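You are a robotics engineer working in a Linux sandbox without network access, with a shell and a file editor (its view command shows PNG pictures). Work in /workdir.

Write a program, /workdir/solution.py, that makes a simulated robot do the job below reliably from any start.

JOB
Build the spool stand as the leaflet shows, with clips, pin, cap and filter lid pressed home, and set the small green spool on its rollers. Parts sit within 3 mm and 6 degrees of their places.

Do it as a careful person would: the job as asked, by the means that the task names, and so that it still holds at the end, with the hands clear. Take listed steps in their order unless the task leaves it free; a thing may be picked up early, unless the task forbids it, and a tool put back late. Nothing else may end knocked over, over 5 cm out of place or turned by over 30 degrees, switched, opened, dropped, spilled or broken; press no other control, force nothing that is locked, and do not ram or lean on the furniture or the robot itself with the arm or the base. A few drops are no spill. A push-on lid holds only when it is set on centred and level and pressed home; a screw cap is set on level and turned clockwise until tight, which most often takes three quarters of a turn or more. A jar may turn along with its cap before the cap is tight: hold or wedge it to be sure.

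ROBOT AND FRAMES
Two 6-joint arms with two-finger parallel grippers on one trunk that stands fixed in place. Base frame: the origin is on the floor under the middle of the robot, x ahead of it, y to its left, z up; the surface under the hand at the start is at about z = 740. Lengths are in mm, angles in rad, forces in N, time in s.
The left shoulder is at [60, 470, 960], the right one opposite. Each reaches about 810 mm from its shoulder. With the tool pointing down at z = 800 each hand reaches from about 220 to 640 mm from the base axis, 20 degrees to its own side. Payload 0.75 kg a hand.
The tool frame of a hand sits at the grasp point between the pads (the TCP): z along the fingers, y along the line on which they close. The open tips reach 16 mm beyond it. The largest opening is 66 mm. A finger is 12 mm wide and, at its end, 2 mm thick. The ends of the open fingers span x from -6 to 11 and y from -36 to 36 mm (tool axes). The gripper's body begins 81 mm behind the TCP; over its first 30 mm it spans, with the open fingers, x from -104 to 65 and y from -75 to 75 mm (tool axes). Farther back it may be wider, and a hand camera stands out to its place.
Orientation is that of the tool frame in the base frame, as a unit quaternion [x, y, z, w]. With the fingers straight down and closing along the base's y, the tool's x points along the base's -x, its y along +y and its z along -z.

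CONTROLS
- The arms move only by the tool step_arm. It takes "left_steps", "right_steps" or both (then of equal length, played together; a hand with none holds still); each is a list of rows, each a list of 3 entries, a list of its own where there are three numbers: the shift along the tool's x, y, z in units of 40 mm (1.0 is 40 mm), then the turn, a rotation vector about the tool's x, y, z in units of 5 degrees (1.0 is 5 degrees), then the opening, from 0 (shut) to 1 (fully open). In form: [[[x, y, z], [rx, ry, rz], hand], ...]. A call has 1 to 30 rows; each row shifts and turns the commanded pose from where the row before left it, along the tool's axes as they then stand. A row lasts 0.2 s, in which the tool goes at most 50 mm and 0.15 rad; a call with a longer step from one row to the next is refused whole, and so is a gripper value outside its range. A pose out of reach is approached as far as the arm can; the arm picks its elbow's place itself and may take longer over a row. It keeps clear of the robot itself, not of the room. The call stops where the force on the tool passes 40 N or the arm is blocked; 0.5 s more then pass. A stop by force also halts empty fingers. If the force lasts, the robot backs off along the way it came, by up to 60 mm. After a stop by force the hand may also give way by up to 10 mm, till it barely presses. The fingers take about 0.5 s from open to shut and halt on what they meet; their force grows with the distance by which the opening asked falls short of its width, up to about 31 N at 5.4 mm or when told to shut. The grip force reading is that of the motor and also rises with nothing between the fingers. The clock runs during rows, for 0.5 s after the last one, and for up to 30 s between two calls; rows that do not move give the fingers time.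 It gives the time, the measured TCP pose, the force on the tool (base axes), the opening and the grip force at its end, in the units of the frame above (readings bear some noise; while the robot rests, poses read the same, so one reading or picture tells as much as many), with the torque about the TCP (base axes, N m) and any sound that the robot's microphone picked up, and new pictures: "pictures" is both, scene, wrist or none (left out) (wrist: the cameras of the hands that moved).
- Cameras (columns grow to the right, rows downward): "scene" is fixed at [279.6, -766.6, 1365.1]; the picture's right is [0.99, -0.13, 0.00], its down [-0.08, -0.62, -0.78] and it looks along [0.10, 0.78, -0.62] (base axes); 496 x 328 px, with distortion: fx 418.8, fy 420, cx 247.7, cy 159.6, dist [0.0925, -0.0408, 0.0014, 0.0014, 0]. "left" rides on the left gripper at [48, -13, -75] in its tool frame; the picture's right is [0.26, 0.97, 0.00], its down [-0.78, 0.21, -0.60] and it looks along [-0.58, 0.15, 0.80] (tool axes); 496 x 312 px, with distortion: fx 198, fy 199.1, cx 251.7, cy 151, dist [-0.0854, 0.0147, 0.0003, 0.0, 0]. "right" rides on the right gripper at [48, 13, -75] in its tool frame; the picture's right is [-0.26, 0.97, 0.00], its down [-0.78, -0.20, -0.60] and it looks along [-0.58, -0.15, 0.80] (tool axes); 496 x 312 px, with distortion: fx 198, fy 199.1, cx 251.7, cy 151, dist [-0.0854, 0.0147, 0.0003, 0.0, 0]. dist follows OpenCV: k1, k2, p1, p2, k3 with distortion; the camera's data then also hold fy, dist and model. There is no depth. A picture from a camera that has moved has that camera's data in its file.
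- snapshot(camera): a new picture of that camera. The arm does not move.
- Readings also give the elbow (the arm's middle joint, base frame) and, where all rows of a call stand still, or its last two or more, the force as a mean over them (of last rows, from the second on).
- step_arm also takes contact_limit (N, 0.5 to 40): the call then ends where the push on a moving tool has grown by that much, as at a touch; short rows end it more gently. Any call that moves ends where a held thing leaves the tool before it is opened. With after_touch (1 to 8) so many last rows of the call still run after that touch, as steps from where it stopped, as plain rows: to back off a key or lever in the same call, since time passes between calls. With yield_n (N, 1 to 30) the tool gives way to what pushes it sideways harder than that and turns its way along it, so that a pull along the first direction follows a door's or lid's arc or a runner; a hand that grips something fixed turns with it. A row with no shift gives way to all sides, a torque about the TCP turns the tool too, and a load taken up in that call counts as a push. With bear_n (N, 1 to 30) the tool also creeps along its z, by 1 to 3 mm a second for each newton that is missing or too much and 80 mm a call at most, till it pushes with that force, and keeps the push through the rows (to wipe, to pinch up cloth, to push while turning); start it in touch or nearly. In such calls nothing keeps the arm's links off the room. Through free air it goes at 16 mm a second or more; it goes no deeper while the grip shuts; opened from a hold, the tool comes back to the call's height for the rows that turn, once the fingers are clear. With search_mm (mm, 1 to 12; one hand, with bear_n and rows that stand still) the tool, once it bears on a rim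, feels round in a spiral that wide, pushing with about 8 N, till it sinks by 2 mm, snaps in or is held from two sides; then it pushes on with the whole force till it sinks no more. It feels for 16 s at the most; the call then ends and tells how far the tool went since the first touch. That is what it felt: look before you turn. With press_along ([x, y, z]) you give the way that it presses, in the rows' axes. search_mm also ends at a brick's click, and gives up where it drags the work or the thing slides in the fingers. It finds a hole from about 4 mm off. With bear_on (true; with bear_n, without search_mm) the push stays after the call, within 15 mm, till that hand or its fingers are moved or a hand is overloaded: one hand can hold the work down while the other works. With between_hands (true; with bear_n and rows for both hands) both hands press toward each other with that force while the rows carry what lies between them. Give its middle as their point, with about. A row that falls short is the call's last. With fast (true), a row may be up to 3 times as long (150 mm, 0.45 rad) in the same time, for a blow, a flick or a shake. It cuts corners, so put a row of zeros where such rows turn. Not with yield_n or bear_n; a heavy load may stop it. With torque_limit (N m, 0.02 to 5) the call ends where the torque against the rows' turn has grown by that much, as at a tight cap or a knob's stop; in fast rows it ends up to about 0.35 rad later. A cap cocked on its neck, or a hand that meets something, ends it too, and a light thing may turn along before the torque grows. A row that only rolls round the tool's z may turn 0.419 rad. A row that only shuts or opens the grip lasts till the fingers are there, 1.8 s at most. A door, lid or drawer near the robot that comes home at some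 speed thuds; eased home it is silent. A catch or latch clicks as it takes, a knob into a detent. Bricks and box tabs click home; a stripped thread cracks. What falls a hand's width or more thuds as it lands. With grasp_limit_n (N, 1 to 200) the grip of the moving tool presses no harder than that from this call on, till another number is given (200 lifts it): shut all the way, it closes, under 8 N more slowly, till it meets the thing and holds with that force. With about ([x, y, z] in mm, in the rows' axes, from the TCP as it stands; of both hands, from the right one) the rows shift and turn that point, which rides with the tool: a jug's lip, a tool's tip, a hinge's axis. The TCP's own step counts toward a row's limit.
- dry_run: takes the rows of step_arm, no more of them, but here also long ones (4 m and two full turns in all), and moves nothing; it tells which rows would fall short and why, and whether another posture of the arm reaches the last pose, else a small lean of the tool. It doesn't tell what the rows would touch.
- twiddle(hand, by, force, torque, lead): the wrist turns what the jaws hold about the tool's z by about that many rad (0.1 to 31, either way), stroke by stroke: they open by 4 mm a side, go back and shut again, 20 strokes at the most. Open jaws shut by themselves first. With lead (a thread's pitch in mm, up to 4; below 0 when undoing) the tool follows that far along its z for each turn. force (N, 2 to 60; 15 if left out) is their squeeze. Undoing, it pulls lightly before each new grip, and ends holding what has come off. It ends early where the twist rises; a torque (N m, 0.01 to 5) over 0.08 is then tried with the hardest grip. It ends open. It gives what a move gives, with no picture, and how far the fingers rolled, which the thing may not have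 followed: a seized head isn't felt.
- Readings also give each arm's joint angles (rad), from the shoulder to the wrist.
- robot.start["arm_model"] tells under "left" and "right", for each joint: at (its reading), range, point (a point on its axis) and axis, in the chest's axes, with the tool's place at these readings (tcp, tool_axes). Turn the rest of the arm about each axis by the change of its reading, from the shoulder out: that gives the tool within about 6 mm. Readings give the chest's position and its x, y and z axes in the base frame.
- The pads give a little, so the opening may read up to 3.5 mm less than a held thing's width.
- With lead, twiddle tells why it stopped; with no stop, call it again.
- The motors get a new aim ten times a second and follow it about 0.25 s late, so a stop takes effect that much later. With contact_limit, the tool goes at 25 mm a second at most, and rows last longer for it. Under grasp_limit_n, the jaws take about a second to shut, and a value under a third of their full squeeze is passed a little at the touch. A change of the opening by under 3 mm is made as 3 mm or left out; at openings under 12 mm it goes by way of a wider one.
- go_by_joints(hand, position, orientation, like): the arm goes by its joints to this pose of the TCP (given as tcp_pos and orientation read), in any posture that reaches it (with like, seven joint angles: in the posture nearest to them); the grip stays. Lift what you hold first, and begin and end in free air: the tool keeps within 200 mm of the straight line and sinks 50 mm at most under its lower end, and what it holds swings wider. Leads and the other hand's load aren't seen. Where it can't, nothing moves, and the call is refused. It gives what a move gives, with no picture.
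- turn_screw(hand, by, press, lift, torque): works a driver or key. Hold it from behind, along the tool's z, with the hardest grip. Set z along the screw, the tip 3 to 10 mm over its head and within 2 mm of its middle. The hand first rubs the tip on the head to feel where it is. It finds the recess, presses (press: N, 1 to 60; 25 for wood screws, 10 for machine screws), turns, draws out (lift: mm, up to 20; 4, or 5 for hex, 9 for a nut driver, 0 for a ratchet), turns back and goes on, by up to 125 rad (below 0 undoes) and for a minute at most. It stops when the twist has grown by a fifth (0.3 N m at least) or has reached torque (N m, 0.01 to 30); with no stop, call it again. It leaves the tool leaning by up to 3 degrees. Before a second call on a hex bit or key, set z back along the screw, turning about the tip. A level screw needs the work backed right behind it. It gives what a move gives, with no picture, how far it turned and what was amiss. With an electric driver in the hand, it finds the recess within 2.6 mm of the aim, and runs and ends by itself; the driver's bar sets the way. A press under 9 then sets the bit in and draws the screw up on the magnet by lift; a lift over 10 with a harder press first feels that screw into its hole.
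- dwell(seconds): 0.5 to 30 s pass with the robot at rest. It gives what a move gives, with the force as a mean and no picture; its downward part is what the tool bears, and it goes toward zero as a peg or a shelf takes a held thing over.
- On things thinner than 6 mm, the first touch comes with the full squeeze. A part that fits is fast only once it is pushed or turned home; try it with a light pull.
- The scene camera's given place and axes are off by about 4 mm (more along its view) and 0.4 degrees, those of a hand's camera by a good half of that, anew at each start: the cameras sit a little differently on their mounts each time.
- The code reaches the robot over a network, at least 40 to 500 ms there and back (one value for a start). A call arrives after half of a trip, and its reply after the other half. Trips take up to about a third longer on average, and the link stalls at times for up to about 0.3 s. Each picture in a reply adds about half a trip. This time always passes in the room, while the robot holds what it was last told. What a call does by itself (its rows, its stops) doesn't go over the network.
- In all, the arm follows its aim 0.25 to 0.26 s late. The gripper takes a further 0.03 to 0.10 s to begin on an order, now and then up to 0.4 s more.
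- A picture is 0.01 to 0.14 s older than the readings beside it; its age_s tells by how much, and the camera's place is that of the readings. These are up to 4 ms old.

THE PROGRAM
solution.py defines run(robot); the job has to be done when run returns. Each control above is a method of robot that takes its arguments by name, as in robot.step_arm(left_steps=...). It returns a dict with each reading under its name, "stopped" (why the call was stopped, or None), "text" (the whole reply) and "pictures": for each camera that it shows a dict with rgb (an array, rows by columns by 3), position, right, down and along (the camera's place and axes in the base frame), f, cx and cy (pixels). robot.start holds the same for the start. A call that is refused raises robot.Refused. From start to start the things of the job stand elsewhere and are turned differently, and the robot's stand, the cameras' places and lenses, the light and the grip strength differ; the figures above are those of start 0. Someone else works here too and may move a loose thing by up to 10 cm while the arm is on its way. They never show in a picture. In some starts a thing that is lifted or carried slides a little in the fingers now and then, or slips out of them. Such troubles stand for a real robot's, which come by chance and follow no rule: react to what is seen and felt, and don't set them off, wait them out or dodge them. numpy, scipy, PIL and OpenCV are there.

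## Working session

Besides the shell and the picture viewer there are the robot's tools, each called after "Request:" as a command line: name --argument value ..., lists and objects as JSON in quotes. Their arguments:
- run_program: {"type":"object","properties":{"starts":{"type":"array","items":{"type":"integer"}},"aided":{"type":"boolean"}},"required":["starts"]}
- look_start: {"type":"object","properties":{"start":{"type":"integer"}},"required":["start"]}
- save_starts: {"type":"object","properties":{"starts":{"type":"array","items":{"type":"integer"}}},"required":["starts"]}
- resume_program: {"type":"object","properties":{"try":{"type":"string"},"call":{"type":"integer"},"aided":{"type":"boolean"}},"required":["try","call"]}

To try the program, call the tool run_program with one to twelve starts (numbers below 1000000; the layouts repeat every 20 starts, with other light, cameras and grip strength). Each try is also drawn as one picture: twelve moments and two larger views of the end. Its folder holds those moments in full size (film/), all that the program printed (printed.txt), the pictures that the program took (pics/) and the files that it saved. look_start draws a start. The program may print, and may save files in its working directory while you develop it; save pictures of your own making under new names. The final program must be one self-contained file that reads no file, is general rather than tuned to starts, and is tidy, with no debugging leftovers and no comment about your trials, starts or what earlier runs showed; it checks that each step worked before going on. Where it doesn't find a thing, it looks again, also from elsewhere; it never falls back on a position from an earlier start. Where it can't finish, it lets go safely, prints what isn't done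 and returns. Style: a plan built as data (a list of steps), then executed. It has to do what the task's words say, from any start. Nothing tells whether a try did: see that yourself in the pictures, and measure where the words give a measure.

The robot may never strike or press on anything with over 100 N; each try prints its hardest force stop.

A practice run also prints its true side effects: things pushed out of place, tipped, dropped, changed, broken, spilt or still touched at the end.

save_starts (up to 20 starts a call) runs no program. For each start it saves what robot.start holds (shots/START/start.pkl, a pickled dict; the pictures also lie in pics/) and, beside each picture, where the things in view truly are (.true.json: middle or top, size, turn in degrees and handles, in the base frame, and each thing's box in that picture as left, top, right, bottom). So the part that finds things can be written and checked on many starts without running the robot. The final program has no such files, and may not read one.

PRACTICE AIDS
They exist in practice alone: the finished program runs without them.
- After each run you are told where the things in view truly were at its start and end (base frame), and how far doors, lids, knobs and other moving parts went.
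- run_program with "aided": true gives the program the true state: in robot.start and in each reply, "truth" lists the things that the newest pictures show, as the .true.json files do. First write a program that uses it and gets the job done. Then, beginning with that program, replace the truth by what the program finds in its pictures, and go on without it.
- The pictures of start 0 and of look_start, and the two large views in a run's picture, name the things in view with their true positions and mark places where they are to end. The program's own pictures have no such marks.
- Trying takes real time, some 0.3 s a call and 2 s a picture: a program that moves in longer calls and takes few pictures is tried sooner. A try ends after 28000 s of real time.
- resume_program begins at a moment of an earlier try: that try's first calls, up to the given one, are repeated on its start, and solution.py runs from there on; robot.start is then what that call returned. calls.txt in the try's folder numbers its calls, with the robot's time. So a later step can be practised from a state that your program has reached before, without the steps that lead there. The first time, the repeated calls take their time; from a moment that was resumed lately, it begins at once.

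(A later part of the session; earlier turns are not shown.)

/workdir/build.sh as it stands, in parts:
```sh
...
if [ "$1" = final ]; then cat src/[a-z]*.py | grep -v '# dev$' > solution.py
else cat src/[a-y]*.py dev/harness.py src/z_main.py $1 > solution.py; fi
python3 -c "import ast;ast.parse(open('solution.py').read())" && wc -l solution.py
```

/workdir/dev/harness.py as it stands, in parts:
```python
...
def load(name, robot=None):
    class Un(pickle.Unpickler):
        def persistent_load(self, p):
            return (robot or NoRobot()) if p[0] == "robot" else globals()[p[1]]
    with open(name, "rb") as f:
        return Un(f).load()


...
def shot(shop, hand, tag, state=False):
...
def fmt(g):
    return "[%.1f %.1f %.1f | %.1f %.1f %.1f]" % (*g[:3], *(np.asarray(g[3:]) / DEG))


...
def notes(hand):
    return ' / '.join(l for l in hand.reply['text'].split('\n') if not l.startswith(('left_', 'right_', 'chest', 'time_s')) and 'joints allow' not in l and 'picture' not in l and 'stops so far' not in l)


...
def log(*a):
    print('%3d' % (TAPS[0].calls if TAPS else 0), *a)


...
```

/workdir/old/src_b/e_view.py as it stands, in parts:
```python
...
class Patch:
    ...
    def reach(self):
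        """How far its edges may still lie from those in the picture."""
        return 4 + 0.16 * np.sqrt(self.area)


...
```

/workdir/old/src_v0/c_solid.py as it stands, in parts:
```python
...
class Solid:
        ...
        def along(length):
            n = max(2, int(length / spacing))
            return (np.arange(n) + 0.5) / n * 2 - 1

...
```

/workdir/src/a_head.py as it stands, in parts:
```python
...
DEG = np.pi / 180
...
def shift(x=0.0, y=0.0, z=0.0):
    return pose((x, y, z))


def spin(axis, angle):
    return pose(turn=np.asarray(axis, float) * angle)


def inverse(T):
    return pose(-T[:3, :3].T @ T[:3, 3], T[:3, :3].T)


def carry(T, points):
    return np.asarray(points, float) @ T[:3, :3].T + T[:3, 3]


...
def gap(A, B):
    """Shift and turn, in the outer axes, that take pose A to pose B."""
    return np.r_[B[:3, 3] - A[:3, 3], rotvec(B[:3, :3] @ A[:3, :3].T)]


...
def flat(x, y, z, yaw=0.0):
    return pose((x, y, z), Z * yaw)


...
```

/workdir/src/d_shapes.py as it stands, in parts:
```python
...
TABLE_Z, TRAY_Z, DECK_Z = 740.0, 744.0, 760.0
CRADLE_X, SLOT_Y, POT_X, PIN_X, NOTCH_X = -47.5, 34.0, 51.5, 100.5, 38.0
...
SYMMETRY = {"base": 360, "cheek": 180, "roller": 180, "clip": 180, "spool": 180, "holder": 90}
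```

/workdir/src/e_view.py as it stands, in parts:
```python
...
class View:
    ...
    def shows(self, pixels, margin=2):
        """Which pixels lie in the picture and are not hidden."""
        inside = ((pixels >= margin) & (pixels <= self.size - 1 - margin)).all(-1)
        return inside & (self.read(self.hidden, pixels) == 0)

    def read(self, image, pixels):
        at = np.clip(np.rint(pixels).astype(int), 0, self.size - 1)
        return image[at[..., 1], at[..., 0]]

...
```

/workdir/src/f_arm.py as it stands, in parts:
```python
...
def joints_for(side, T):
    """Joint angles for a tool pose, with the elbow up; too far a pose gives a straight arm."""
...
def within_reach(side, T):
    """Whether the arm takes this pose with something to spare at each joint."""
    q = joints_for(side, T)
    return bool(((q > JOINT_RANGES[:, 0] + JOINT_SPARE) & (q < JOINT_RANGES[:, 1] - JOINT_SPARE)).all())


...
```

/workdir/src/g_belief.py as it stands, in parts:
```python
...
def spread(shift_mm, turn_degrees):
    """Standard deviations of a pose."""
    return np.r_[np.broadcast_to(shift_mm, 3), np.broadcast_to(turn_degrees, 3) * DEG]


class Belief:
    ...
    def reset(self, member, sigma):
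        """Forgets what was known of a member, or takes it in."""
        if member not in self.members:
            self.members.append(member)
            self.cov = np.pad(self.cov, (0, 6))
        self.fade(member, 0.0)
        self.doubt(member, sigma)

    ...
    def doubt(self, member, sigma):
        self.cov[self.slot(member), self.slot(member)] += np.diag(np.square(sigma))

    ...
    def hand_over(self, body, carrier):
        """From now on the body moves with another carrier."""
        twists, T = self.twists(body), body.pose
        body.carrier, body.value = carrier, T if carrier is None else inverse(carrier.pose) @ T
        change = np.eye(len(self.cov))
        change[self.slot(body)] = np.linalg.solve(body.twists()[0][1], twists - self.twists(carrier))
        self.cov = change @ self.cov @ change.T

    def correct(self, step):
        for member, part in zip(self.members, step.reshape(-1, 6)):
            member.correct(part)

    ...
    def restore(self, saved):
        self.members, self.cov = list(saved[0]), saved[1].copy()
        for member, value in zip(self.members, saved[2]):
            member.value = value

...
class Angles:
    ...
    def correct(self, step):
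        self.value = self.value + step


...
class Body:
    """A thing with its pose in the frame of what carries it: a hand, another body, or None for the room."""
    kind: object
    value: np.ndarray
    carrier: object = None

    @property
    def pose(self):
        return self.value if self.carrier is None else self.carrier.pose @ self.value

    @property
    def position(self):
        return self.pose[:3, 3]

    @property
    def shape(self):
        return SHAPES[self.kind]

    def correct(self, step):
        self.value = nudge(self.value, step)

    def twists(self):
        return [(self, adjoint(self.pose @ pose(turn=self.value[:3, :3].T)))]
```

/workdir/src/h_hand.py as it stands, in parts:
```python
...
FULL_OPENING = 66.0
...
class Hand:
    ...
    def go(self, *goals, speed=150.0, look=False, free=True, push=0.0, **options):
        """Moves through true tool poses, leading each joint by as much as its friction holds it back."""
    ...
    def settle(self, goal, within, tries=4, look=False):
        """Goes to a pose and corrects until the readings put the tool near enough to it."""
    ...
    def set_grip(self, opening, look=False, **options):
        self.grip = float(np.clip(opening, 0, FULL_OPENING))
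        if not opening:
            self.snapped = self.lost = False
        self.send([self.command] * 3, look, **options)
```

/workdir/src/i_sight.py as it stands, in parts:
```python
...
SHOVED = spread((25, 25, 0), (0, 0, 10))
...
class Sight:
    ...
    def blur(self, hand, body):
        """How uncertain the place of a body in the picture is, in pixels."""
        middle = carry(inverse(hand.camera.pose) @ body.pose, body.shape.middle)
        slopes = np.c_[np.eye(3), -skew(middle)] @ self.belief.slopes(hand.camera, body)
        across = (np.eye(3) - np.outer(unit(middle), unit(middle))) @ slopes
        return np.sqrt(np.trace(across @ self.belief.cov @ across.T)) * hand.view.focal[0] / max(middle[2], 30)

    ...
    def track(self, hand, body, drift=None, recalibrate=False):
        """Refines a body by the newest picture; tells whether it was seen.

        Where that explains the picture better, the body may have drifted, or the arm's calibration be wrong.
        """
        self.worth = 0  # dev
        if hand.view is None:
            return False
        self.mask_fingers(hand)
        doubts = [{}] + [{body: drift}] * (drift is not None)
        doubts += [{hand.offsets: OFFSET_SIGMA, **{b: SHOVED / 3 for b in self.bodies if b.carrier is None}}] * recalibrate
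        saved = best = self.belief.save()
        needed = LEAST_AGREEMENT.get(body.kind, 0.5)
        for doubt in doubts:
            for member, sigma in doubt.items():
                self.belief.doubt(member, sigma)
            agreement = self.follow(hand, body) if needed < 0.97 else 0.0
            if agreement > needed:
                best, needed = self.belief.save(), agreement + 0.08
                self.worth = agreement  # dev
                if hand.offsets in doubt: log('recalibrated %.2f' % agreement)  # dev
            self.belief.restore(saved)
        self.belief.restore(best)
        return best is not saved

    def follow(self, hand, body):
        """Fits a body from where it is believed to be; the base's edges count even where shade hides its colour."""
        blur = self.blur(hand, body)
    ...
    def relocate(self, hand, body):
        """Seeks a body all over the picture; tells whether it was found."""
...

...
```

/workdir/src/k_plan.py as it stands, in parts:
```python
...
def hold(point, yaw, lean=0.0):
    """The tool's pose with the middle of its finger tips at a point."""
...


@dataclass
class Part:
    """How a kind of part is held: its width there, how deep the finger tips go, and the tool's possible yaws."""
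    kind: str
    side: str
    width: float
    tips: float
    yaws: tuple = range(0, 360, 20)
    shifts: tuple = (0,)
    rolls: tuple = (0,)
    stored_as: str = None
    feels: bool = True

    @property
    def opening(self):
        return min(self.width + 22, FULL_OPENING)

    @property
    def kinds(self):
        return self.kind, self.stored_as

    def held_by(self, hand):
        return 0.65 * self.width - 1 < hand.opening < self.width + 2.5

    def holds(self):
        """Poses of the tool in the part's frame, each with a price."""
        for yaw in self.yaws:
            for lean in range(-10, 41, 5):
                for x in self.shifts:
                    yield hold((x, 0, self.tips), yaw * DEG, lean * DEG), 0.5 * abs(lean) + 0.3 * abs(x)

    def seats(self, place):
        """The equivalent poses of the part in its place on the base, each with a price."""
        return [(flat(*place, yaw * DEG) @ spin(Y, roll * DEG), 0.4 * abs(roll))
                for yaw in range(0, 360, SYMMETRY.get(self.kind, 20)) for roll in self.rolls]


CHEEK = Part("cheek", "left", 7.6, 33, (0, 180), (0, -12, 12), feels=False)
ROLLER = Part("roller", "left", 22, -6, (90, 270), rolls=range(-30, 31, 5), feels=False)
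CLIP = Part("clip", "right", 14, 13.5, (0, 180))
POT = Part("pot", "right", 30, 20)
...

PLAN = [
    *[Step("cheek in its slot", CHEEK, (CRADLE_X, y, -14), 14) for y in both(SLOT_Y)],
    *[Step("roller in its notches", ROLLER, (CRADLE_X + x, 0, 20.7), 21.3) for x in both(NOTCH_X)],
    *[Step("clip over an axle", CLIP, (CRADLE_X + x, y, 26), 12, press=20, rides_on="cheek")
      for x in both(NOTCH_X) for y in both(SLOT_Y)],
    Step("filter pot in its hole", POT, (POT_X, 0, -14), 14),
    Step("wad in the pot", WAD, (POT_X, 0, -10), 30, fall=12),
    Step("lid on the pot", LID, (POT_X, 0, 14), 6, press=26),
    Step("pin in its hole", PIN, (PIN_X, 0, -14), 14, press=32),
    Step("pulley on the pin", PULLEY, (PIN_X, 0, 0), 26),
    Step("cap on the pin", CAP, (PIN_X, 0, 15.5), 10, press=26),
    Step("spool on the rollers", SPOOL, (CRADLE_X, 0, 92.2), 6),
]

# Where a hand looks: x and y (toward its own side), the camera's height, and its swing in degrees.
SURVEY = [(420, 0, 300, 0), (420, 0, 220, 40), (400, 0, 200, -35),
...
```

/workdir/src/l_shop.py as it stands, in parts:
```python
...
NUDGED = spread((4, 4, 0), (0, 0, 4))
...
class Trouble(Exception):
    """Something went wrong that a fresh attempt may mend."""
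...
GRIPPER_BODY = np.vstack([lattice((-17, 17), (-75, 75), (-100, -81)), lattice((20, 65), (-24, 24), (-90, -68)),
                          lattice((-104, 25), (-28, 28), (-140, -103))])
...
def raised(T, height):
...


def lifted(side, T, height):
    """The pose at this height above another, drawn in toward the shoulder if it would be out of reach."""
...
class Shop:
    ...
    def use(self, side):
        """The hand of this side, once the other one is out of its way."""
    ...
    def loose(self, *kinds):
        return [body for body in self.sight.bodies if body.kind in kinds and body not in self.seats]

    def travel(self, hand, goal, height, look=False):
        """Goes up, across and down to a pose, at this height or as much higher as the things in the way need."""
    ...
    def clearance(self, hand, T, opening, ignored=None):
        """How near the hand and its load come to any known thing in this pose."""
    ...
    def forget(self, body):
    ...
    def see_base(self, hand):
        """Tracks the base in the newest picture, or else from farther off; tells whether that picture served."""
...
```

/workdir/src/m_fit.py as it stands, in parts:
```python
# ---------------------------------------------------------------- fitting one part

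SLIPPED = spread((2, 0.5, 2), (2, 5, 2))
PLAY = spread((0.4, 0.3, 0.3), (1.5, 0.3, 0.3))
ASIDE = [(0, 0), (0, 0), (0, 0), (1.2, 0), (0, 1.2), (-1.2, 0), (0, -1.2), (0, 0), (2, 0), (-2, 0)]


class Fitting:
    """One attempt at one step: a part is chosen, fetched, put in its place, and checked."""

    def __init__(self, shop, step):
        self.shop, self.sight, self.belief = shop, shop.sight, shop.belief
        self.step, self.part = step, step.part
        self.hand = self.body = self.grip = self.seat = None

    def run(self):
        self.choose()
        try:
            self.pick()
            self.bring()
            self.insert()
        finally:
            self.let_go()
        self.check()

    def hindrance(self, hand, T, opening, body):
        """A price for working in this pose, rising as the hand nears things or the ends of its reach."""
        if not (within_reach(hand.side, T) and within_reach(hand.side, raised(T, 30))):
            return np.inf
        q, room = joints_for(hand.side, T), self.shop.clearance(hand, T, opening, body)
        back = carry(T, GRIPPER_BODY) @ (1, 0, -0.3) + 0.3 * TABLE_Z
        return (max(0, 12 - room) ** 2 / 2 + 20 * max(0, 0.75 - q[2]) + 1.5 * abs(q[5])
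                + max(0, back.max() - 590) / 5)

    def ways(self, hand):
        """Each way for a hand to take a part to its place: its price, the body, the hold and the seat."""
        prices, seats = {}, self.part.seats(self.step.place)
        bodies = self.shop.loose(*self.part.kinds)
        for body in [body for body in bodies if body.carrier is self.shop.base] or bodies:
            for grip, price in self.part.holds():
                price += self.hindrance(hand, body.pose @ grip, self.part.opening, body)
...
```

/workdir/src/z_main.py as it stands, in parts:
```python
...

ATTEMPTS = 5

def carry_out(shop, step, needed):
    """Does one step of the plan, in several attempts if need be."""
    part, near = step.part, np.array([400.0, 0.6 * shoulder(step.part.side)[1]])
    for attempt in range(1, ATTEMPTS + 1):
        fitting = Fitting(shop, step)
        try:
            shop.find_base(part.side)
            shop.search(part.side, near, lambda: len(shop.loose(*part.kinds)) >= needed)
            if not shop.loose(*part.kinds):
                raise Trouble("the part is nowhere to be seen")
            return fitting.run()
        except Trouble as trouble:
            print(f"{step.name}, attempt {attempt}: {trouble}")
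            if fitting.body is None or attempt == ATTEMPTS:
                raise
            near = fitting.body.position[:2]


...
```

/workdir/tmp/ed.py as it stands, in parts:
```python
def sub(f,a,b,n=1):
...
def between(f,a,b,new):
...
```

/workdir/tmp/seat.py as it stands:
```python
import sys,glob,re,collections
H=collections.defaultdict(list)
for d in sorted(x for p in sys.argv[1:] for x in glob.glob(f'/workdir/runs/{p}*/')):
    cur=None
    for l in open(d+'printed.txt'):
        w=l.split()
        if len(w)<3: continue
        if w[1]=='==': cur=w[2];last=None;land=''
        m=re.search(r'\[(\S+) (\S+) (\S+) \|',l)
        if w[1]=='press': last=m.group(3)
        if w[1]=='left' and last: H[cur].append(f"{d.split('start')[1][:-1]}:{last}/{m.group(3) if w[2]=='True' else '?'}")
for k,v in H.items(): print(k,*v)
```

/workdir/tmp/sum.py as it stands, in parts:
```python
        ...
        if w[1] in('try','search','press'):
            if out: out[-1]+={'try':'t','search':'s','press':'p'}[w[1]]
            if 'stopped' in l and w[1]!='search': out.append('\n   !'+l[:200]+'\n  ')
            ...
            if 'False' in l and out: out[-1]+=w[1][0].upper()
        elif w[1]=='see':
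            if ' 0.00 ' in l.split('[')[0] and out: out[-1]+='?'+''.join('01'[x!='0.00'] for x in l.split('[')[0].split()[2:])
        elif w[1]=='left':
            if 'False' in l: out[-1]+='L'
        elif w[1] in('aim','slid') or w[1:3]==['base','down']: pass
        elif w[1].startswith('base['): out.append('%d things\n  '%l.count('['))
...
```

```bash
cd /workdir && python3 - <<'E'
exec(open('tmp/ed.py').read())
f='src/k_plan.py'
between(f,'@dataclass\nclass Part','PLAN = [','''@dataclass
class Grip:
    """A way to hold a part: its width there, how high the finger tips stay, and the tool's yaws in degrees."""
    width: float
    tips: float
    yaws: tuple = range(0, 360, 20)
    shifts: tuple = (0,)
    price: float = 0.0

    @property
    def opening(self):
        return min(self.width + 22, FULL_OPENING)

    def fills(self, hand):
        return not hand.lost and 0.65 * self.width - 1 < hand.opening < self.width + 2.5

    def holds(self):
        """Poses of the tool in the part's frame, each with a price."""
        return [(hold((x, 0, self.tips), yaw * DEG, lean * DEG), self.price + 0.5 * abs(lean) + 0.3 * abs(x))
                for yaw in self.yaws for lean in range(-10, 41, 5) for x in self.shifts]


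@dataclass
class Part:
    """A kind of part, the side on which it is laid out, and how it may be held and be rolled in its seat."""
    kind: str
    side: str
    grips: list
    rolls: tuple = (0,)
    stored_as: str = None

    @property
    def kinds(self):
        return self.kind, self.stored_as

    def seats(self, place):
        """The equivalent poses of the part in its place on the base, each with a price."""
        return [(flat(*place, yaw * DEG) @ spin(Y, roll * DEG), 0.4 * abs(roll))
                for yaw in range(0, 360, SYMMETRY.get(self.kind, 20)) for roll in self.rolls]


CHEEK = Part("cheek", "left", [Grip(7.6, 33, (0, 180), (0, -12, 12))])
ROLLER = Part("roller", "left", [Grip(22, -6, (90, 270))], rolls=range(-30, 31, 5))
CLIP = Part("clip", "right", [Grip(14, 13.5, (0, 180)), Grip(17.6, 15, (90, 270), price=12)])
POT = Part("pot", "right", [Grip(30, 20)])
WAD = Part("wad", "right", [Grip(22, 21)])
LID = Part("lid", "right", [Grip(36, 5)])
PIN = Part("pin", "right", [Grip(8, 23)], stored_as="holder")
PULLEY = Part("pulley", "right", [Grip(32, 2.5)])
CAP = Part("cap", "right", [Grip(16, 4.5)])
SPOOL = Part("spool", "left", [Grip(45, 30, (0, 180))])


@dataclass
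class Step:
    """One part and its place on the base, with heights above that place.

    At its mouth it first meets its seat; from tight on it takes a press of some newtons; at fall it is let go.
    A part with a slant (degrees) goes in one corner first.
    """
    name: str
    part: Part
    place: tuple
    mouth: float
    tight: float = 0.0
    press: float = 0.0
    fall: float = 0.0
    slant: float = 0.0
    rides_on: str = None


''')
between(f,'PLAN = [','# Where a hand','''PLAN = [
    *[Step("cheek in its slot", CHEEK, (CRADLE_X, y, -14), 18.3, slant=5) for y in both(SLOT_Y)],
    *[Step("roller in its notches", ROLLER, (CRADLE_X + x, 0, 20.7), 31) for x in both(NOTCH_X)],
    *[Step("clip over an axle", CLIP, (CRADLE_X + x, y, 26), 12, tight=3, press=20, rides_on="cheek")
      for x in both(NOTCH_X) for y in both(SLOT_Y)],
    Step("filter pot in its hole", POT, (POT_X, 0, -14), 14),
    Step("wad in the pot", WAD, (POT_X, 0, -10), 30, fall=12),
    Step("lid on the pot", LID, (POT_X, 0, 14), 6, tight=4, press=26),
    Step("pin in its hole", PIN, (PIN_X, 0, -14), 14, tight=6, press=32),
    Step("pulley on the pin", PULLEY, (PIN_X, 0, 0), 26),
    Step("cap on the pin", CAP, (PIN_X, 0, 15.5), 10, tight=5, press=26),
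    Step("spool on the rollers", SPOOL, (CRADLE_X, 0, 92.2), 6),
]

''')
sub('src/g_belief.py','''    carrier: object = None

''','''    carrier: object = None
    sightings: int = 0

''')
f='src/i_sight.py'
sub(f,'''        self.belief.restore(best)
        return best is not saved

    def follow''','''        self.belief.restore(best)
        body.sightings += best is not saved
        return best is not saved

    def follow''')
f='src/l_shop.py'
sub(f,'''        return [body for body in self.sight.bodies if body.kind in kinds and body not in self.seats]
''','''        """The parts of these kinds that are not built in yet, those that were seen most often first."""
        bodies = [body for body in self.sight.bodies if body.kind in kinds and body not in self.seats]
        return sorted(bodies, key=lambda body: -body.sightings)
''')
open('src/m_fit.py','w').write('''# ---------------------------------------------------------------- fitting one part

SLIPPED = spread((2, 0.5, 2), (2, 5, 2))
PLAY = spread((0.4, 0.3, 0.3), (1.5, 0.3, 0.3))
ASIDE = [(0.0, 0.0)] * 3 + [(1 + k / 20) * np.array([np.cos(2.4 * k), np.sin(2.4 * k)]) * (k % 4 > 0) for k in range(1, 22)]


class Fitting:
    """One attempt at one step: a part is chosen, fetched, put in its place, and checked."""

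    def __init__(self, shop, step):
        self.shop, self.sight, self.belief = shop, shop.sight, shop.belief
        self.step, self.part = step, step.part
        self.hand = self.body = self.grip = self.hold = self.seat = self.origin = None

    def run(self, candidates):
        self.choose(candidates)
        self.approach()
        try:
            self.pick()
            self.bring()
            self.insert()
        except (Trouble, self.hand.robot.Refused):
            self.put_back()
            raise
        self.let_go(self.shop.base)
        self.check()

    def hindrance(self, hand, T, opening, body):
        """A price for working in this pose, rising as the hand nears things or the ends of its reach."""
        if not (within_reach(hand.side, T) and within_reach(hand.side, raised(T, 30))):
            return np.inf
        q, room = joints_for(hand.side, T), self.shop.clearance(hand, T, opening, body)
        back = carry(T, GRIPPER_BODY) @ (1, 0, -0.3) + 0.3 * TABLE_Z
        return (max(0, 12 - room) ** 2 / 2 + 20 * max(0, 0.75 - q[2]) + 1.5 * abs(q[5])
                + max(0, back.max() - 590) / 5)

    def ways(self, hand, body, grip):
        """Each way for a hand to take a body to its place in this grip, with its price first."""
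        prices, seats = {}, self.part.seats(self.step.place)
        for held, price in grip.holds():
            price += self.hindrance(hand, body.pose @ held, grip.opening, body)
            for seat, more in seats if np.isfinite(price) else []:
                T = self.shop.base.pose @ seat @ held
                key = tuple(np.round(T.ravel(), 2))
                if key not in prices:
                    prices[key] = self.hindrance(hand, T, grip.width + 8, body)
                if np.isfinite(prices[key]):
                    yield price + more + prices[key], hand, body, grip, held, seat

    def choose(self, candidates):
        candidates = [body for body in candidates if body.carrier is self.shop.base] or candidates
        ways = [way for hand in self.shop.hands.values() for body in candidates for grip in self.part.grips
                for way in self.ways(hand, body, grip)]
        if not ways:
            raise Trouble("no hand reaches both the part and its place")
        price, self.hand, self.body, self.grip, self.hold, self.seat = min(ways, key=lambda way: way[0])
        log('==', self.step.name, self.hand.side, 'price %.0f lean %.0f/%.0f' % (price, np.arccos(-self.hold[2, 2]) / DEG, np.arccos(-(self.seat @ self.hold)[2, 2]) / DEG) + '*' * (self.grip is not self.part.grips[0]))  # dev
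        self.shop.use(self.hand.side)

    def approach(self):
        """Goes over the part and makes sure from close by that it is there as believed."""
        hand, body, expected = self.hand, self.body, self.body.pose
        hand.grip, T = self.grip.opening, expected @ self.hold
        self.shop.travel(hand, lifted(hand.side, T, T[2, 3] + 50), T[2, 3] + 50, look=True)
        seen = self.sight.track(hand, body, NUDGED)
        if not seen or body.kind == "clip":
            seen |= body.carrier is None and self.sight.relocate(hand, body)
        off = gap(expected, body.pose)
        log('hover', seen, '%.2f' % self.sight.worth, fmt(off)); shot(self.shop, hand, body.kind + '_hover', True)  # dev
        if not seen:
            self.shop.forget(body)
        if not seen or np.linalg.norm(off[:2]) > 15 or (body.kind in SYMMETRY and abs(off[5]) > 15 * DEG):
            raise Trouble("the part is not as it was")
        if body.kind not in SYMMETRY:
            self.hold = spin(Z, -off[5]) @ self.hold
            self.seat = self.seat @ spin(Z, off[5])

    def pick(self):
        hand, body = self.hand, self.body
        hand.go(raised(body.pose @ self.hold, 25), body.pose @ self.hold, speed=80, look=True)
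        seen = self.sight.track(hand, body, NUDGED)
        log('around', seen, '%.2f' % self.sight.worth, fmt(gap(hand.pose, body.pose @ self.hold))); shot(self.shop, hand, body.kind + '_around', True)  # dev
        hand.settle(body.pose @ self.hold, 1.3)
        hand.set_grip(0, look=True)
        self.belief.doubt(body, spread((1.0, 1.0, 0.2), (0.7, 0.7, 1.5)))
        seen = self.sight.track(hand, body, NUDGED)
        log('shut', hand.opening, hand.squeeze, seen, '%.2f' % self.sight.worth, fmt(gap(hand.pose, body.pose @ self.hold))); shot(self.shop, hand, body.kind + '_shut', True)  # dev
        self.expect_held()
        self.origin, body.kind = (body.kind, body.pose), self.part.kind
        self.belief.hand_over(body, hand)
        self.belief.doubt(body, spread(0.3, 1.0))
        hand.go(raised(hand.pose, 30), speed=80, free=False)
        self.expect_held()

    def expect_held(self):
        if not self.grip.fills(self.hand):
            raise Trouble("the part is not in the fingers")

    def place(self):
        """The part's place in the room, as the part that it rides on stands now."""
        base, guide = self.shop.base, self.guide()
        if guide is None:
            return base.pose @ self.seat
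        return shift(*(guide.pose @ inverse(self.shop.seats[guide]) @ self.seat)[:3, 3]) @ pose(
            turn=(base.pose @ self.seat)[:3, :3])

    def guide(self):
        guides = [body for body in self.shop.seats if body.kind == self.step.rides_on]
        return min(guides, key=lambda body: np.linalg.norm((body.value - self.seat)[:3, 3]), default=None)

    def goal(self, height, aside=(0, 0), along=0.0, slant=0.0):
        """The tool's pose with the part this high above its place; a slant lowers the end that lies along."""
        return shift(*aside, height) @ self.place() @ shift(along) @ spin(Y, slant * DEG) @ inverse(self.body.value)

    def entry(self, height, aside):
        """The goal on the way in, on which a slanted part keeps its low corner clear of the seat's end."""
        return self.goal(height, aside, -0.8 * self.step.slant, self.step.slant)

    def height(self):
        return self.body.position[2] - self.place()[2, 3]

    def refresh(self):
        """Tracks the base, the guide and the held part in the newest picture."""
        self.expect_held()
        self.belief.doubt(self.shop.base, spread((0.2, 0.2, 0), (0, 0, 0.1)))
        self.belief.doubt(self.body, spread((0.15, 0.05, 0.15), 0.3))
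        seen = self.sight.track(self.hand, self.shop.base, NUDGED)
        worths = [self.sight.worth * seen]  # dev
        if self.guide() is not None:
            self.belief.doubt(self.guide(), PLAY / 2)
            seen = self.sight.track(self.hand, self.guide())
            worths += [self.sight.worth * seen]  # dev
        seen = self.sight.track(self.hand, self.body, SLIPPED)
        log('see', ' '.join('%.2f' % w for w in worths + [self.sight.worth * seen]), fmt(gap(self.place(), self.body.pose)), 'in hand', fmt(gap(inverse(self.hold), self.body.value))); shot(self.shop, self.hand, self.body.kind + '_see', True)  # dev

    def bring(self):
        """Carries the part to a place above its seat from which the base shows."""
        for _ in range(3):
            above = lifted(self.hand.side, self.goal(0), self.goal(self.step.mouth + 30)[2, 3])
            self.shop.use(self.hand.side)
            self.shop.travel(self.hand, above, above[2, 3], look=True)
            self.expect_held()
            if self.shop.see_base(self.hand) and np.linalg.norm(gap(above, self.goal(0))[:2]) < 40:
                break
        self.refresh()

    def insert(self):
        """Puts the part home, backing off and aiming anew whenever it catches on the way."""
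        hand, step, inside = self.hand, self.step, False
        for count, aside in enumerate(ASIDE):
            hand.go(self.entry(step.tight + 4 if inside else step.mouth + 7, aside), speed=60, look=True, free=not inside)
            self.refresh()
            entered = inside or self.enter(aside)
            if entered and self.lower(aside) and (not step.press or self.press(aside, count)):
                return
            inside = entered and step.press and step.mouth > step.tight + 6 and count % 3 < 2
            hand.go(self.entry(step.tight + 4 if inside else step.mouth + 18, aside), speed=60, free=False)
        raise Trouble("the part does not go home")

    def sink(self, goal, height):
        """Sends the part toward a goal, and once more a little deeper; tells whether it got below a height."""
        for deeper in (0, 4):
            if self.height() > height and not self.hand.snapped:
                self.hand.go(raised(goal, -deeper), speed=30, free=False)
                log('try', '%.0f' % height, fmt(gap(self.place(), self.body.pose)), self.hand.force, notes(self.hand))  # dev
                self.expect_held()
        return self.hand.snapped or self.height() < height

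    def enter(self, aside):
        """Lowers the part past the mouth of its seat; a slanted one then slides to the seat's end and levels out."""
        step = self.step
        if not self.sink(self.entry(step.mouth - 6, aside), max(step.mouth - 3.5, step.tight + 2)):
            return False
        if step.slant:
            self.hand.go(self.goal(step.mouth - 6, aside, 3, step.slant), self.goal(step.mouth - 11, aside, 3),
                         speed=15, free=False)
        return True

    def lower(self, aside):
        """Takes the part down in stages to where it rests, gets tight or is let go; tells whether it got there."""
        end = self.step.tight + self.step.fall
        stages = np.linspace(self.height(), end, int(max(self.height() - end, 0) / 10) + 2)[1:]
        return all(self.sink(self.goal(height - 1.5, aside), height + 2.5) for height in stages)

    def press(self, aside, count):
        """Pushes harder and harder, till the part snaps home; tells whether it did."""
        for push in np.arange(2, min(self.step.press + 4 * count, 32) + 1, 6):
            if not self.hand.snapped:
                self.hand.go(self.goal(-1.5, aside), speed=30, push=push, free=False)
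                log('press', push, fmt(gap(self.place(), self.body.pose)), self.hand.force, notes(self.hand))  # dev
                self.expect_held()
        return self.hand.snapped

    def let_go(self, carrier):
        hand = self.hand
        if self.body.carrier is hand:
            self.belief.hand_over(self.body, carrier)
        hand.go(hand.pose, free=False)
        hand.set_grip(self.grip.width + 12)
        hand.go(raised(hand.pose, 45), speed=80, look=True, free=False)

    def put_back(self):
        """Takes a part that is still in the fingers back to where it came from."""
        hand, body = self.hand, self.body
        lost = body.carrier is hand and not self.grip.fills(hand)
        if body.carrier is hand and not lost:
            body.kind, place = self.origin
            self.shop.use(hand.side)
            self.shop.travel(hand, raised(place @ inverse(body.value), 25), 900.0)
            hand.go(place @ inverse(body.value), speed=30, free=False)
        self.let_go(None)
        if lost:
            self.shop.forget(body)

    def check(self):
        """Looks whether the part sits in its place; from then on it counts as part of the stand."""
        hand, body = self.hand, self.body
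        body.correct(np.r_[0, 0, -self.step.fall, 0, 0, 0])
        self.belief.doubt(body, spread((0.7, 0.7, 1.5), 2))
        self.sight.track(hand, self.shop.base, NUDGED)
        seen = self.sight.track(hand, body, spread(3, 5))
        off = gap(self.seat, body.value)
        log('left', seen, '%.2f' % self.sight.worth, fmt(off), 'snapped' * hand.snapped); shot(self.shop, hand, body.kind + '_left', True)  # dev
        if seen and off[2] > 3 and not hand.snapped:
            raise Trouble("the part stands proud of its place")
        self.shop.seats[body] = body.value = self.seat
        self.belief.reset(body, PLAY)


''')
f='src/z_main.py'
sub(f,"return fitting.run()","return fitting.run(shop.loose(*part.kinds)[:needed])")
sub(f,"ATTEMPTS = 5","ATTEMPTS = 6")
sub('tmp/sum.py',"out[-1]+={'try':'t','search':'s','press':'p'}[w[1]]","out[-1]+={'try':'t','search':'s','press':'p'}[w[1]]")
sub('tmp/sum.py',"        elif w[1]=='see':\n","        elif w[1]=='see':\n            if out: out[-1]+='.'\n")
sub('tmp/sum.py',"elif w[1] in('aim','slid') or w[1:3]==['base','down']: pass","elif w[1] in('aim','slid','route') or w[1:3]==['base','down']: pass")
sub('tmp/seat.py',"if w[1]=='press'","if w[1] in('press','try')")
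E
./build.sh; cat > tmp/t5.py <<'E'
exec(open('/workdir/dev_vis.py').read())
for f in ['022_start20/v0179_nobase','022_start24/v0106_nobase','022_start27/v0212_nobase','022_start20/v0064_cheek_see','022_start27/v0099_cheek_see']:
    shop=load('runs/'+f+'.pkl');h=shop.hands[shop.working];T=shop.base.pose
    print(f,shop.sight.track(h,shop.base,SHOVED),'%.2f'%shop.sight.worth,fmt(gap(T,shop.base.pose)),'blur %.1f'%shop.sight.blur(h,shop.base))
E
python3 tmp/t5.py
```

```text
1936 solution.py
022_start20/v0179_nobase True 0.85 [-0.2 -0.1 -0.0 | -0.0 -0.0 -0.0] blur 0.2
022_start24/v0106_nobase False 0.00 [0.0 0.0 0.0 | 0.0 0.0 0.0] blur 2.2
022_start27/v0212_nobase False 0.00 [0.0 0.0 0.0 | 0.0 0.0 0.0] blur 1.4
022_start20/v0064_cheek_see True 0.96 [0.1 -0.0 0.0 | 0.0 -0.0 0.0] blur 0.4
022_start27/v0099_cheek_see True 0.85 [0.0 -0.0 0.0 | -0.0 0.0 -0.1] blur 0.4
```

```bash
cd /workdir && wc -l src/* && cat build.sh && cat src/a_head.py src/b_colour.py src/c_solid.py
```

```text
   79 src/a_head.py
   33 src/b_colour.py
  162 src/c_solid.py
   50 src/d_shapes.py
  217 src/e_view.py
   54 src/f_arm.py
  114 src/g_belief.py
  169 src/h_hand.py
  211 src/i_sight.py
   62 src/j_ground.py
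  101 src/k_plan.py
  257 src/l_shop.py
  230 src/m_fit.py
   42 src/z_main.py
 1781 total
#!/bin/bash
# build.sh [experiment.py | final]
cd /workdir
if [ "$1" = final ]; then cat src/[a-z]*.py | grep -v '# dev$' > solution.py
else cat src/[a-y]*.py dev/harness.py src/z_main.py $1 > solution.py; fi
python3 -c "import ast;ast.parse(open('solution.py').read())" && wc -l solution.py
"""Builds the spool stand with two arms, guided by the hand cameras.

Lengths are in mm, angles in rad unless a name says degrees; poses are 4x4 matrices.
"""
from contextlib import suppress
from dataclasses import dataclass

import cv2
import numpy as np
from scipy import ndimage, sparse
from scipy.sparse.csgraph import dijkstra
from scipy.spatial import ConvexHull
from scipy.spatial.transform import Rotation

# ---------------------------------------------------------------- poses

DEG = np.pi / 180
X, Y, Z = np.eye(3)


def pose(position=(0, 0, 0), turn=(0, 0, 0)):
    """A pose from a position and a rotation vector or matrix."""
    turn = np.asarray(turn, float)
    T = np.eye(4)
    T[:3, :3] = turn if turn.ndim == 2 else cv2.Rodrigues(turn)[0]
    T[:3, 3] = position
    return T


def shift(x=0.0, y=0.0, z=0.0):
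    return pose((x, y, z))


def spin(axis, angle):
    return pose(turn=np.asarray(axis, float) * angle)


def inverse(T):
    return pose(-T[:3, :3].T @ T[:3, 3], T[:3, :3].T)


def carry(T, points):
    return np.asarray(points, float) @ T[:3, :3].T + T[:3, 3]


def rotvec(T):
    return Rotation.from_matrix(T[:3, :3]).as_rotvec()


def gap(A, B):
    """Shift and turn, in the outer axes, that take pose A to pose B."""
    return np.r_[B[:3, 3] - A[:3, 3], rotvec(B[:3, :3] @ A[:3, :3].T)]


def nudge(T, step):
    """Pose T shifted and turned about its own origin, in the outer axes."""
    return pose(T[:3, 3] + step[:3], pose(turn=step[3:])[:3, :3] @ T[:3, :3])


def heading(T):
    return np.arctan2(T[1, 0], T[0, 0])


def flat(x, y, z, yaw=0.0):
    return pose((x, y, z), Z * yaw)


def wrap(angle, period=2 * np.pi):
    return (angle + period / 2) % period - period / 2


def skew(v):
    return np.cross(np.eye(3), v)


def unit(v):
    return v / np.maximum(np.linalg.norm(v, axis=-1, keepdims=True), 1e-12)


# ---------------------------------------------------------------- colours

COLOURS = {
    "black": (0.10, 0.10, 0.10), "grey": (0.48, 0.49, 0.51), "white": (0.9, 0.9, 0.9), "steel": (0.5, 0.5, 0.5),
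    "wood": (0.72, 0.62, 0.45), "orange": (0.60, 0.31, 0.15), "red": (0.66, 0.20, 0.19),
    "purple": (0.29, 0.17, 0.44), "blue": (0.21, 0.37, 0.66), "teal": (0.20, 0.53, 0.56),
    "yellow": (0.72, 0.64, 0.21), "green": (0.19, 0.46, 0.22),
}
COLOUR = {name: index for index, name in enumerate(COLOURS)}
PALETTE = np.array(list(COLOURS.values()))
DARKEST = np.array([{"wood": 0.42, "orange": 0.19, "red": 0.19}.get(name, 0.1) for name in COLOURS])
GAMMA = 2.2


def wood_colour(rgb):
    """The table's colour in a picture, or None where too little of it shows."""
    hue, saturation, value = cv2.split(cv2.cvtColor(rgb, cv2.COLOR_RGB2HSV))
    wooden = (hue > 24) & (hue < 75) & (saturation > 0.25) & (saturation < 0.62) & (value > 0.3)
    return np.median(rgb[wooden], 0) if wooden.mean() > 0.03 else None


def name_colours(rgb):
    """The index of the nearest colour for each pixel of a balanced picture."""
    smooth = cv2.GaussianBlur(rgb, (0, 0), 0.8)
    labels = (unit(smooth) @ unit(PALETTE).T).argmax(-1)
    value = smooth.max(-1)
    plain = (labels <= COLOUR["steel"]) | (value < DARKEST[labels])
    around = cv2.medianBlur(np.uint8(np.minimum(value, 0.55) * 255), 45) / 255
    dark = value < np.maximum(0.25, 0.75 * around)
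    shade = np.select([dark, value < 0.66], [COLOUR["black"], COLOUR["grey"]], COLOUR["white"])
    return np.where(plain, shade, labels).astype(np.uint8)


# ---------------------------------------------------------------- solids


@dataclass
class Solid:
    """A box or a cylinder (along its own z), possibly cut out of its shape."""
    round: bool
    at: np.ndarray
    half: np.ndarray
    colour: str = None
    cut: bool = False
    edges: str = "all"

    @property
    def corners(self):
        return carry(self.at, (np.indices((2, 2, 2)).reshape(3, -1).T * 2 - 1) * self.half)

    def distance(self, points):
        """How far points (shape axes) lie outside; negative within."""
        local = np.abs(carry(inverse(self.at), points))
        if self.round:
            local = np.c_[np.hypot(local[:, 0], local[:, 1]), 0 * local[:, 0], local[:, 2]]
        beyond = local - self.half
        return np.linalg.norm(np.maximum(beyond, 0), axis=1) + np.minimum(beyond.max(1), 0)

    def span(self, origin, rays):
        """Where rays enter and leave, and the normals there (shape axes)."""
        R = self.at[:3, :3]
        o, d = (origin - self.at[:3, 3]) @ R, rays @ R
        d = np.where(np.abs(d) < 1e-9, 1e-9, d)
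        near, far = (-np.sign(d) * self.half - o) / d, (np.sign(d) * self.half - o) / d
        if self.round:
            a, b = d[:, 0] ** 2 + d[:, 1] ** 2, d[:, :2] @ o[:2]
            root = b * b - a * (o[:2] @ o[:2] - self.half[0] ** 2)
            root = np.where(root > 0, np.sqrt(np.abs(root)), -1e6)
            near[:, :2], far[:, :2] = ((-b - root) / a)[:, None], ((-b + root) / a)[:, None]
        ends = []
        for t, axis, sign in ((near.max(1), near.argmax(1), -1), (far.min(1), far.argmin(1), 1)):
            normal = np.eye(3)[axis] * np.sign(d) * sign
            if self.round:
                normal = np.where(axis[:, None] < 2, unit((o + d * t[:, None]) * (1, 1, 0)), normal)
            ends += [t, normal @ R.T]
        return ends

    def outline(self, eye, spacing):
        """Points and tangents (shape axes) on the edges and, seen from eye, on the limbs."""
        points, tangents = [], []
        levels = (1,) if self.edges == "top" else (1, -1)
        if self.round:
            a = strokes(2 * np.pi * self.half[0], spacing) * np.pi
            for level in levels:
                points.append(np.c_[np.cos(a), np.sin(a), np.full(len(a), level)])
                tangents.append(np.c_[-np.sin(a), np.cos(a), 0 * a])
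            o = carry(inverse(self.at), eye)
            ratio = self.half[0] / max(np.hypot(o[0], o[1]), 1e-6)
            if ratio < 1 and self.edges == "all" and not self.cut:
                s = strokes(2 * self.half[2], spacing)
                for a in np.arctan2(o[1], o[0]) + np.array([1, -1]) * np.arccos(ratio):
                    points.append(np.c_[np.full(len(s), np.cos(a)), np.full(len(s), np.sin(a)), s])
                    tangents.append(np.tile(Z, (len(s), 1)))
        else:
            for axis in range(3 if self.edges == "all" else 2):
                s = strokes(2 * self.half[axis], spacing)
                for u in (1, -1):
                    for v in levels:
                        points.append(np.insert(np.tile([u, v], (len(s), 1)).astype(float), axis, s, 1))
                        tangents.append(np.tile(np.eye(3)[axis], (len(s), 1)))
        return carry(self.at, np.vstack(points) * self.half), np.vstack(tangents) @ self.at[:3, :3].T


class Hull:
    """The convex solid that wraps some points."""
    cut, edges, colour = False, "all", None

    def __init__(self, points):
        hull = ConvexHull(points)
        self.corners, self.planes = hull.points, hull.equations
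        self.ridges = [self.corners[np.delete(hull.simplices[a], k)]
                       for a, beside in enumerate(hull.neighbors) for k, b in enumerate(beside)
                       if a < b and self.planes[a, :3] @ self.planes[b, :3] < 0.99]

    def span(self, origin, rays):
        towards = rays @ self.planes[:, :3].T
        t = -(self.planes[:, :3] @ origin + self.planes[:, 3]) / np.where(np.abs(towards) < 1e-9, 1e-9, towards)
        near, far = np.where(towards < 0, t, -1e9), np.where(towards < 0, 1e9, t)
        return near.max(1), self.planes[near.argmax(1), :3], far.min(1), self.planes[far.argmin(1), :3]

    def outline(self, eye, spacing):
        points = [a + (b - a) * (strokes(np.linalg.norm(b - a), spacing)[:, None] + 1) / 2 for a, b in self.ridges]
        return np.vstack(points), np.repeat([unit(b - a) for a, b in self.ridges], list(map(len, points)), 0)


def strokes(length, spacing):
    """Evenly spaced places between -1 and 1 along a line of this length."""
    count = max(2, int(length / spacing))
    return (np.arange(count) + 0.5) / count * 2 - 1


def box(x, y, z, **more):
    """A box from its extents along the three axes."""
    extent = np.array([x, y, z], float)
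    return Solid(False, pose(extent.mean(1)), np.diff(extent)[:, 0] / 2, **more)


def post(diameter, z, x=0.0, y=0.0, **more):
    """An upright cylinder."""
    return Solid(True, shift(x, y, np.mean(z)), np.array([diameter, diameter, z[1] - z[0]]) / 2, **more)


def shaft(diameter, y, **more):
    """A cylinder along y."""
    at = shift(y=np.mean(y)) @ spin(X, -np.pi / 2)
    return Solid(True, at, np.array([diameter, diameter, y[1] - y[0]]) / 2, **more)


def both(half):
    return -half, half


@dataclass
class Shape:
    colour: str
    solids: list

    def __post_init__(self):
        self.corners = np.vstack([solid.corners for solid in self.solids])
        self.low, self.high = self.corners.min(0), self.corners.max(0)
        self.middle, self.radius = (self.low + self.high) / 2, np.linalg.norm(self.high - self.low) / 2
        for solid in self.solids:
            solid.colour = solid.colour or self.colour

    def hit(self, origin, rays):
        """Distance, normal and colour index where each ray first meets the shape."""
        depth, normal, colour = np.full(len(rays), np.inf), np.zeros_like(rays), np.zeros(len(rays), int)
        cuts = [s.span(origin, rays) for s in self.solids if s.cut]
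        for solid in self.solids:
            if solid.cut:
                continue
            t, n, leave, _ = solid.span(origin, rays)
            for start, _, end, wall in cuts:
                within = (start <= t + 1e-3) & (t < end)
                t, n = np.where(within, end, t), np.where(within[:, None], -wall, n)
            first = (t < leave - 1e-3) & (t > 0) & (t < depth)
            depth[first], normal[first], colour[first] = t[first], n[first], COLOUR[solid.colour]
        return depth, normal, colour


def cast(placed, rays):
    """First hit of camera rays on (shape, pose in the camera's frame) pairs."""
    depth, normal = np.full(len(rays), np.inf), np.zeros_like(rays)
    owner, colour = np.full(len(rays), -1), np.full(len(rays), COLOUR["grey"])
    for index, (shape, T) in enumerate(placed):
        centre = carry(T, shape.middle)
        close = np.flatnonzero(centre @ centre - (rays @ centre) ** 2 < shape.radius ** 2)
        if len(close):
            t, n, c = shape.hit(inverse(T)[:3, 3], rays[close] @ T[:3, :3])
            first = t < depth[close]
            at = close[first]
            depth[at], normal[at], owner[at], colour[at] = t[first], n[first] @ T[:3, :3].T, index, c[first]
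    return depth, normal, owner, colour
```

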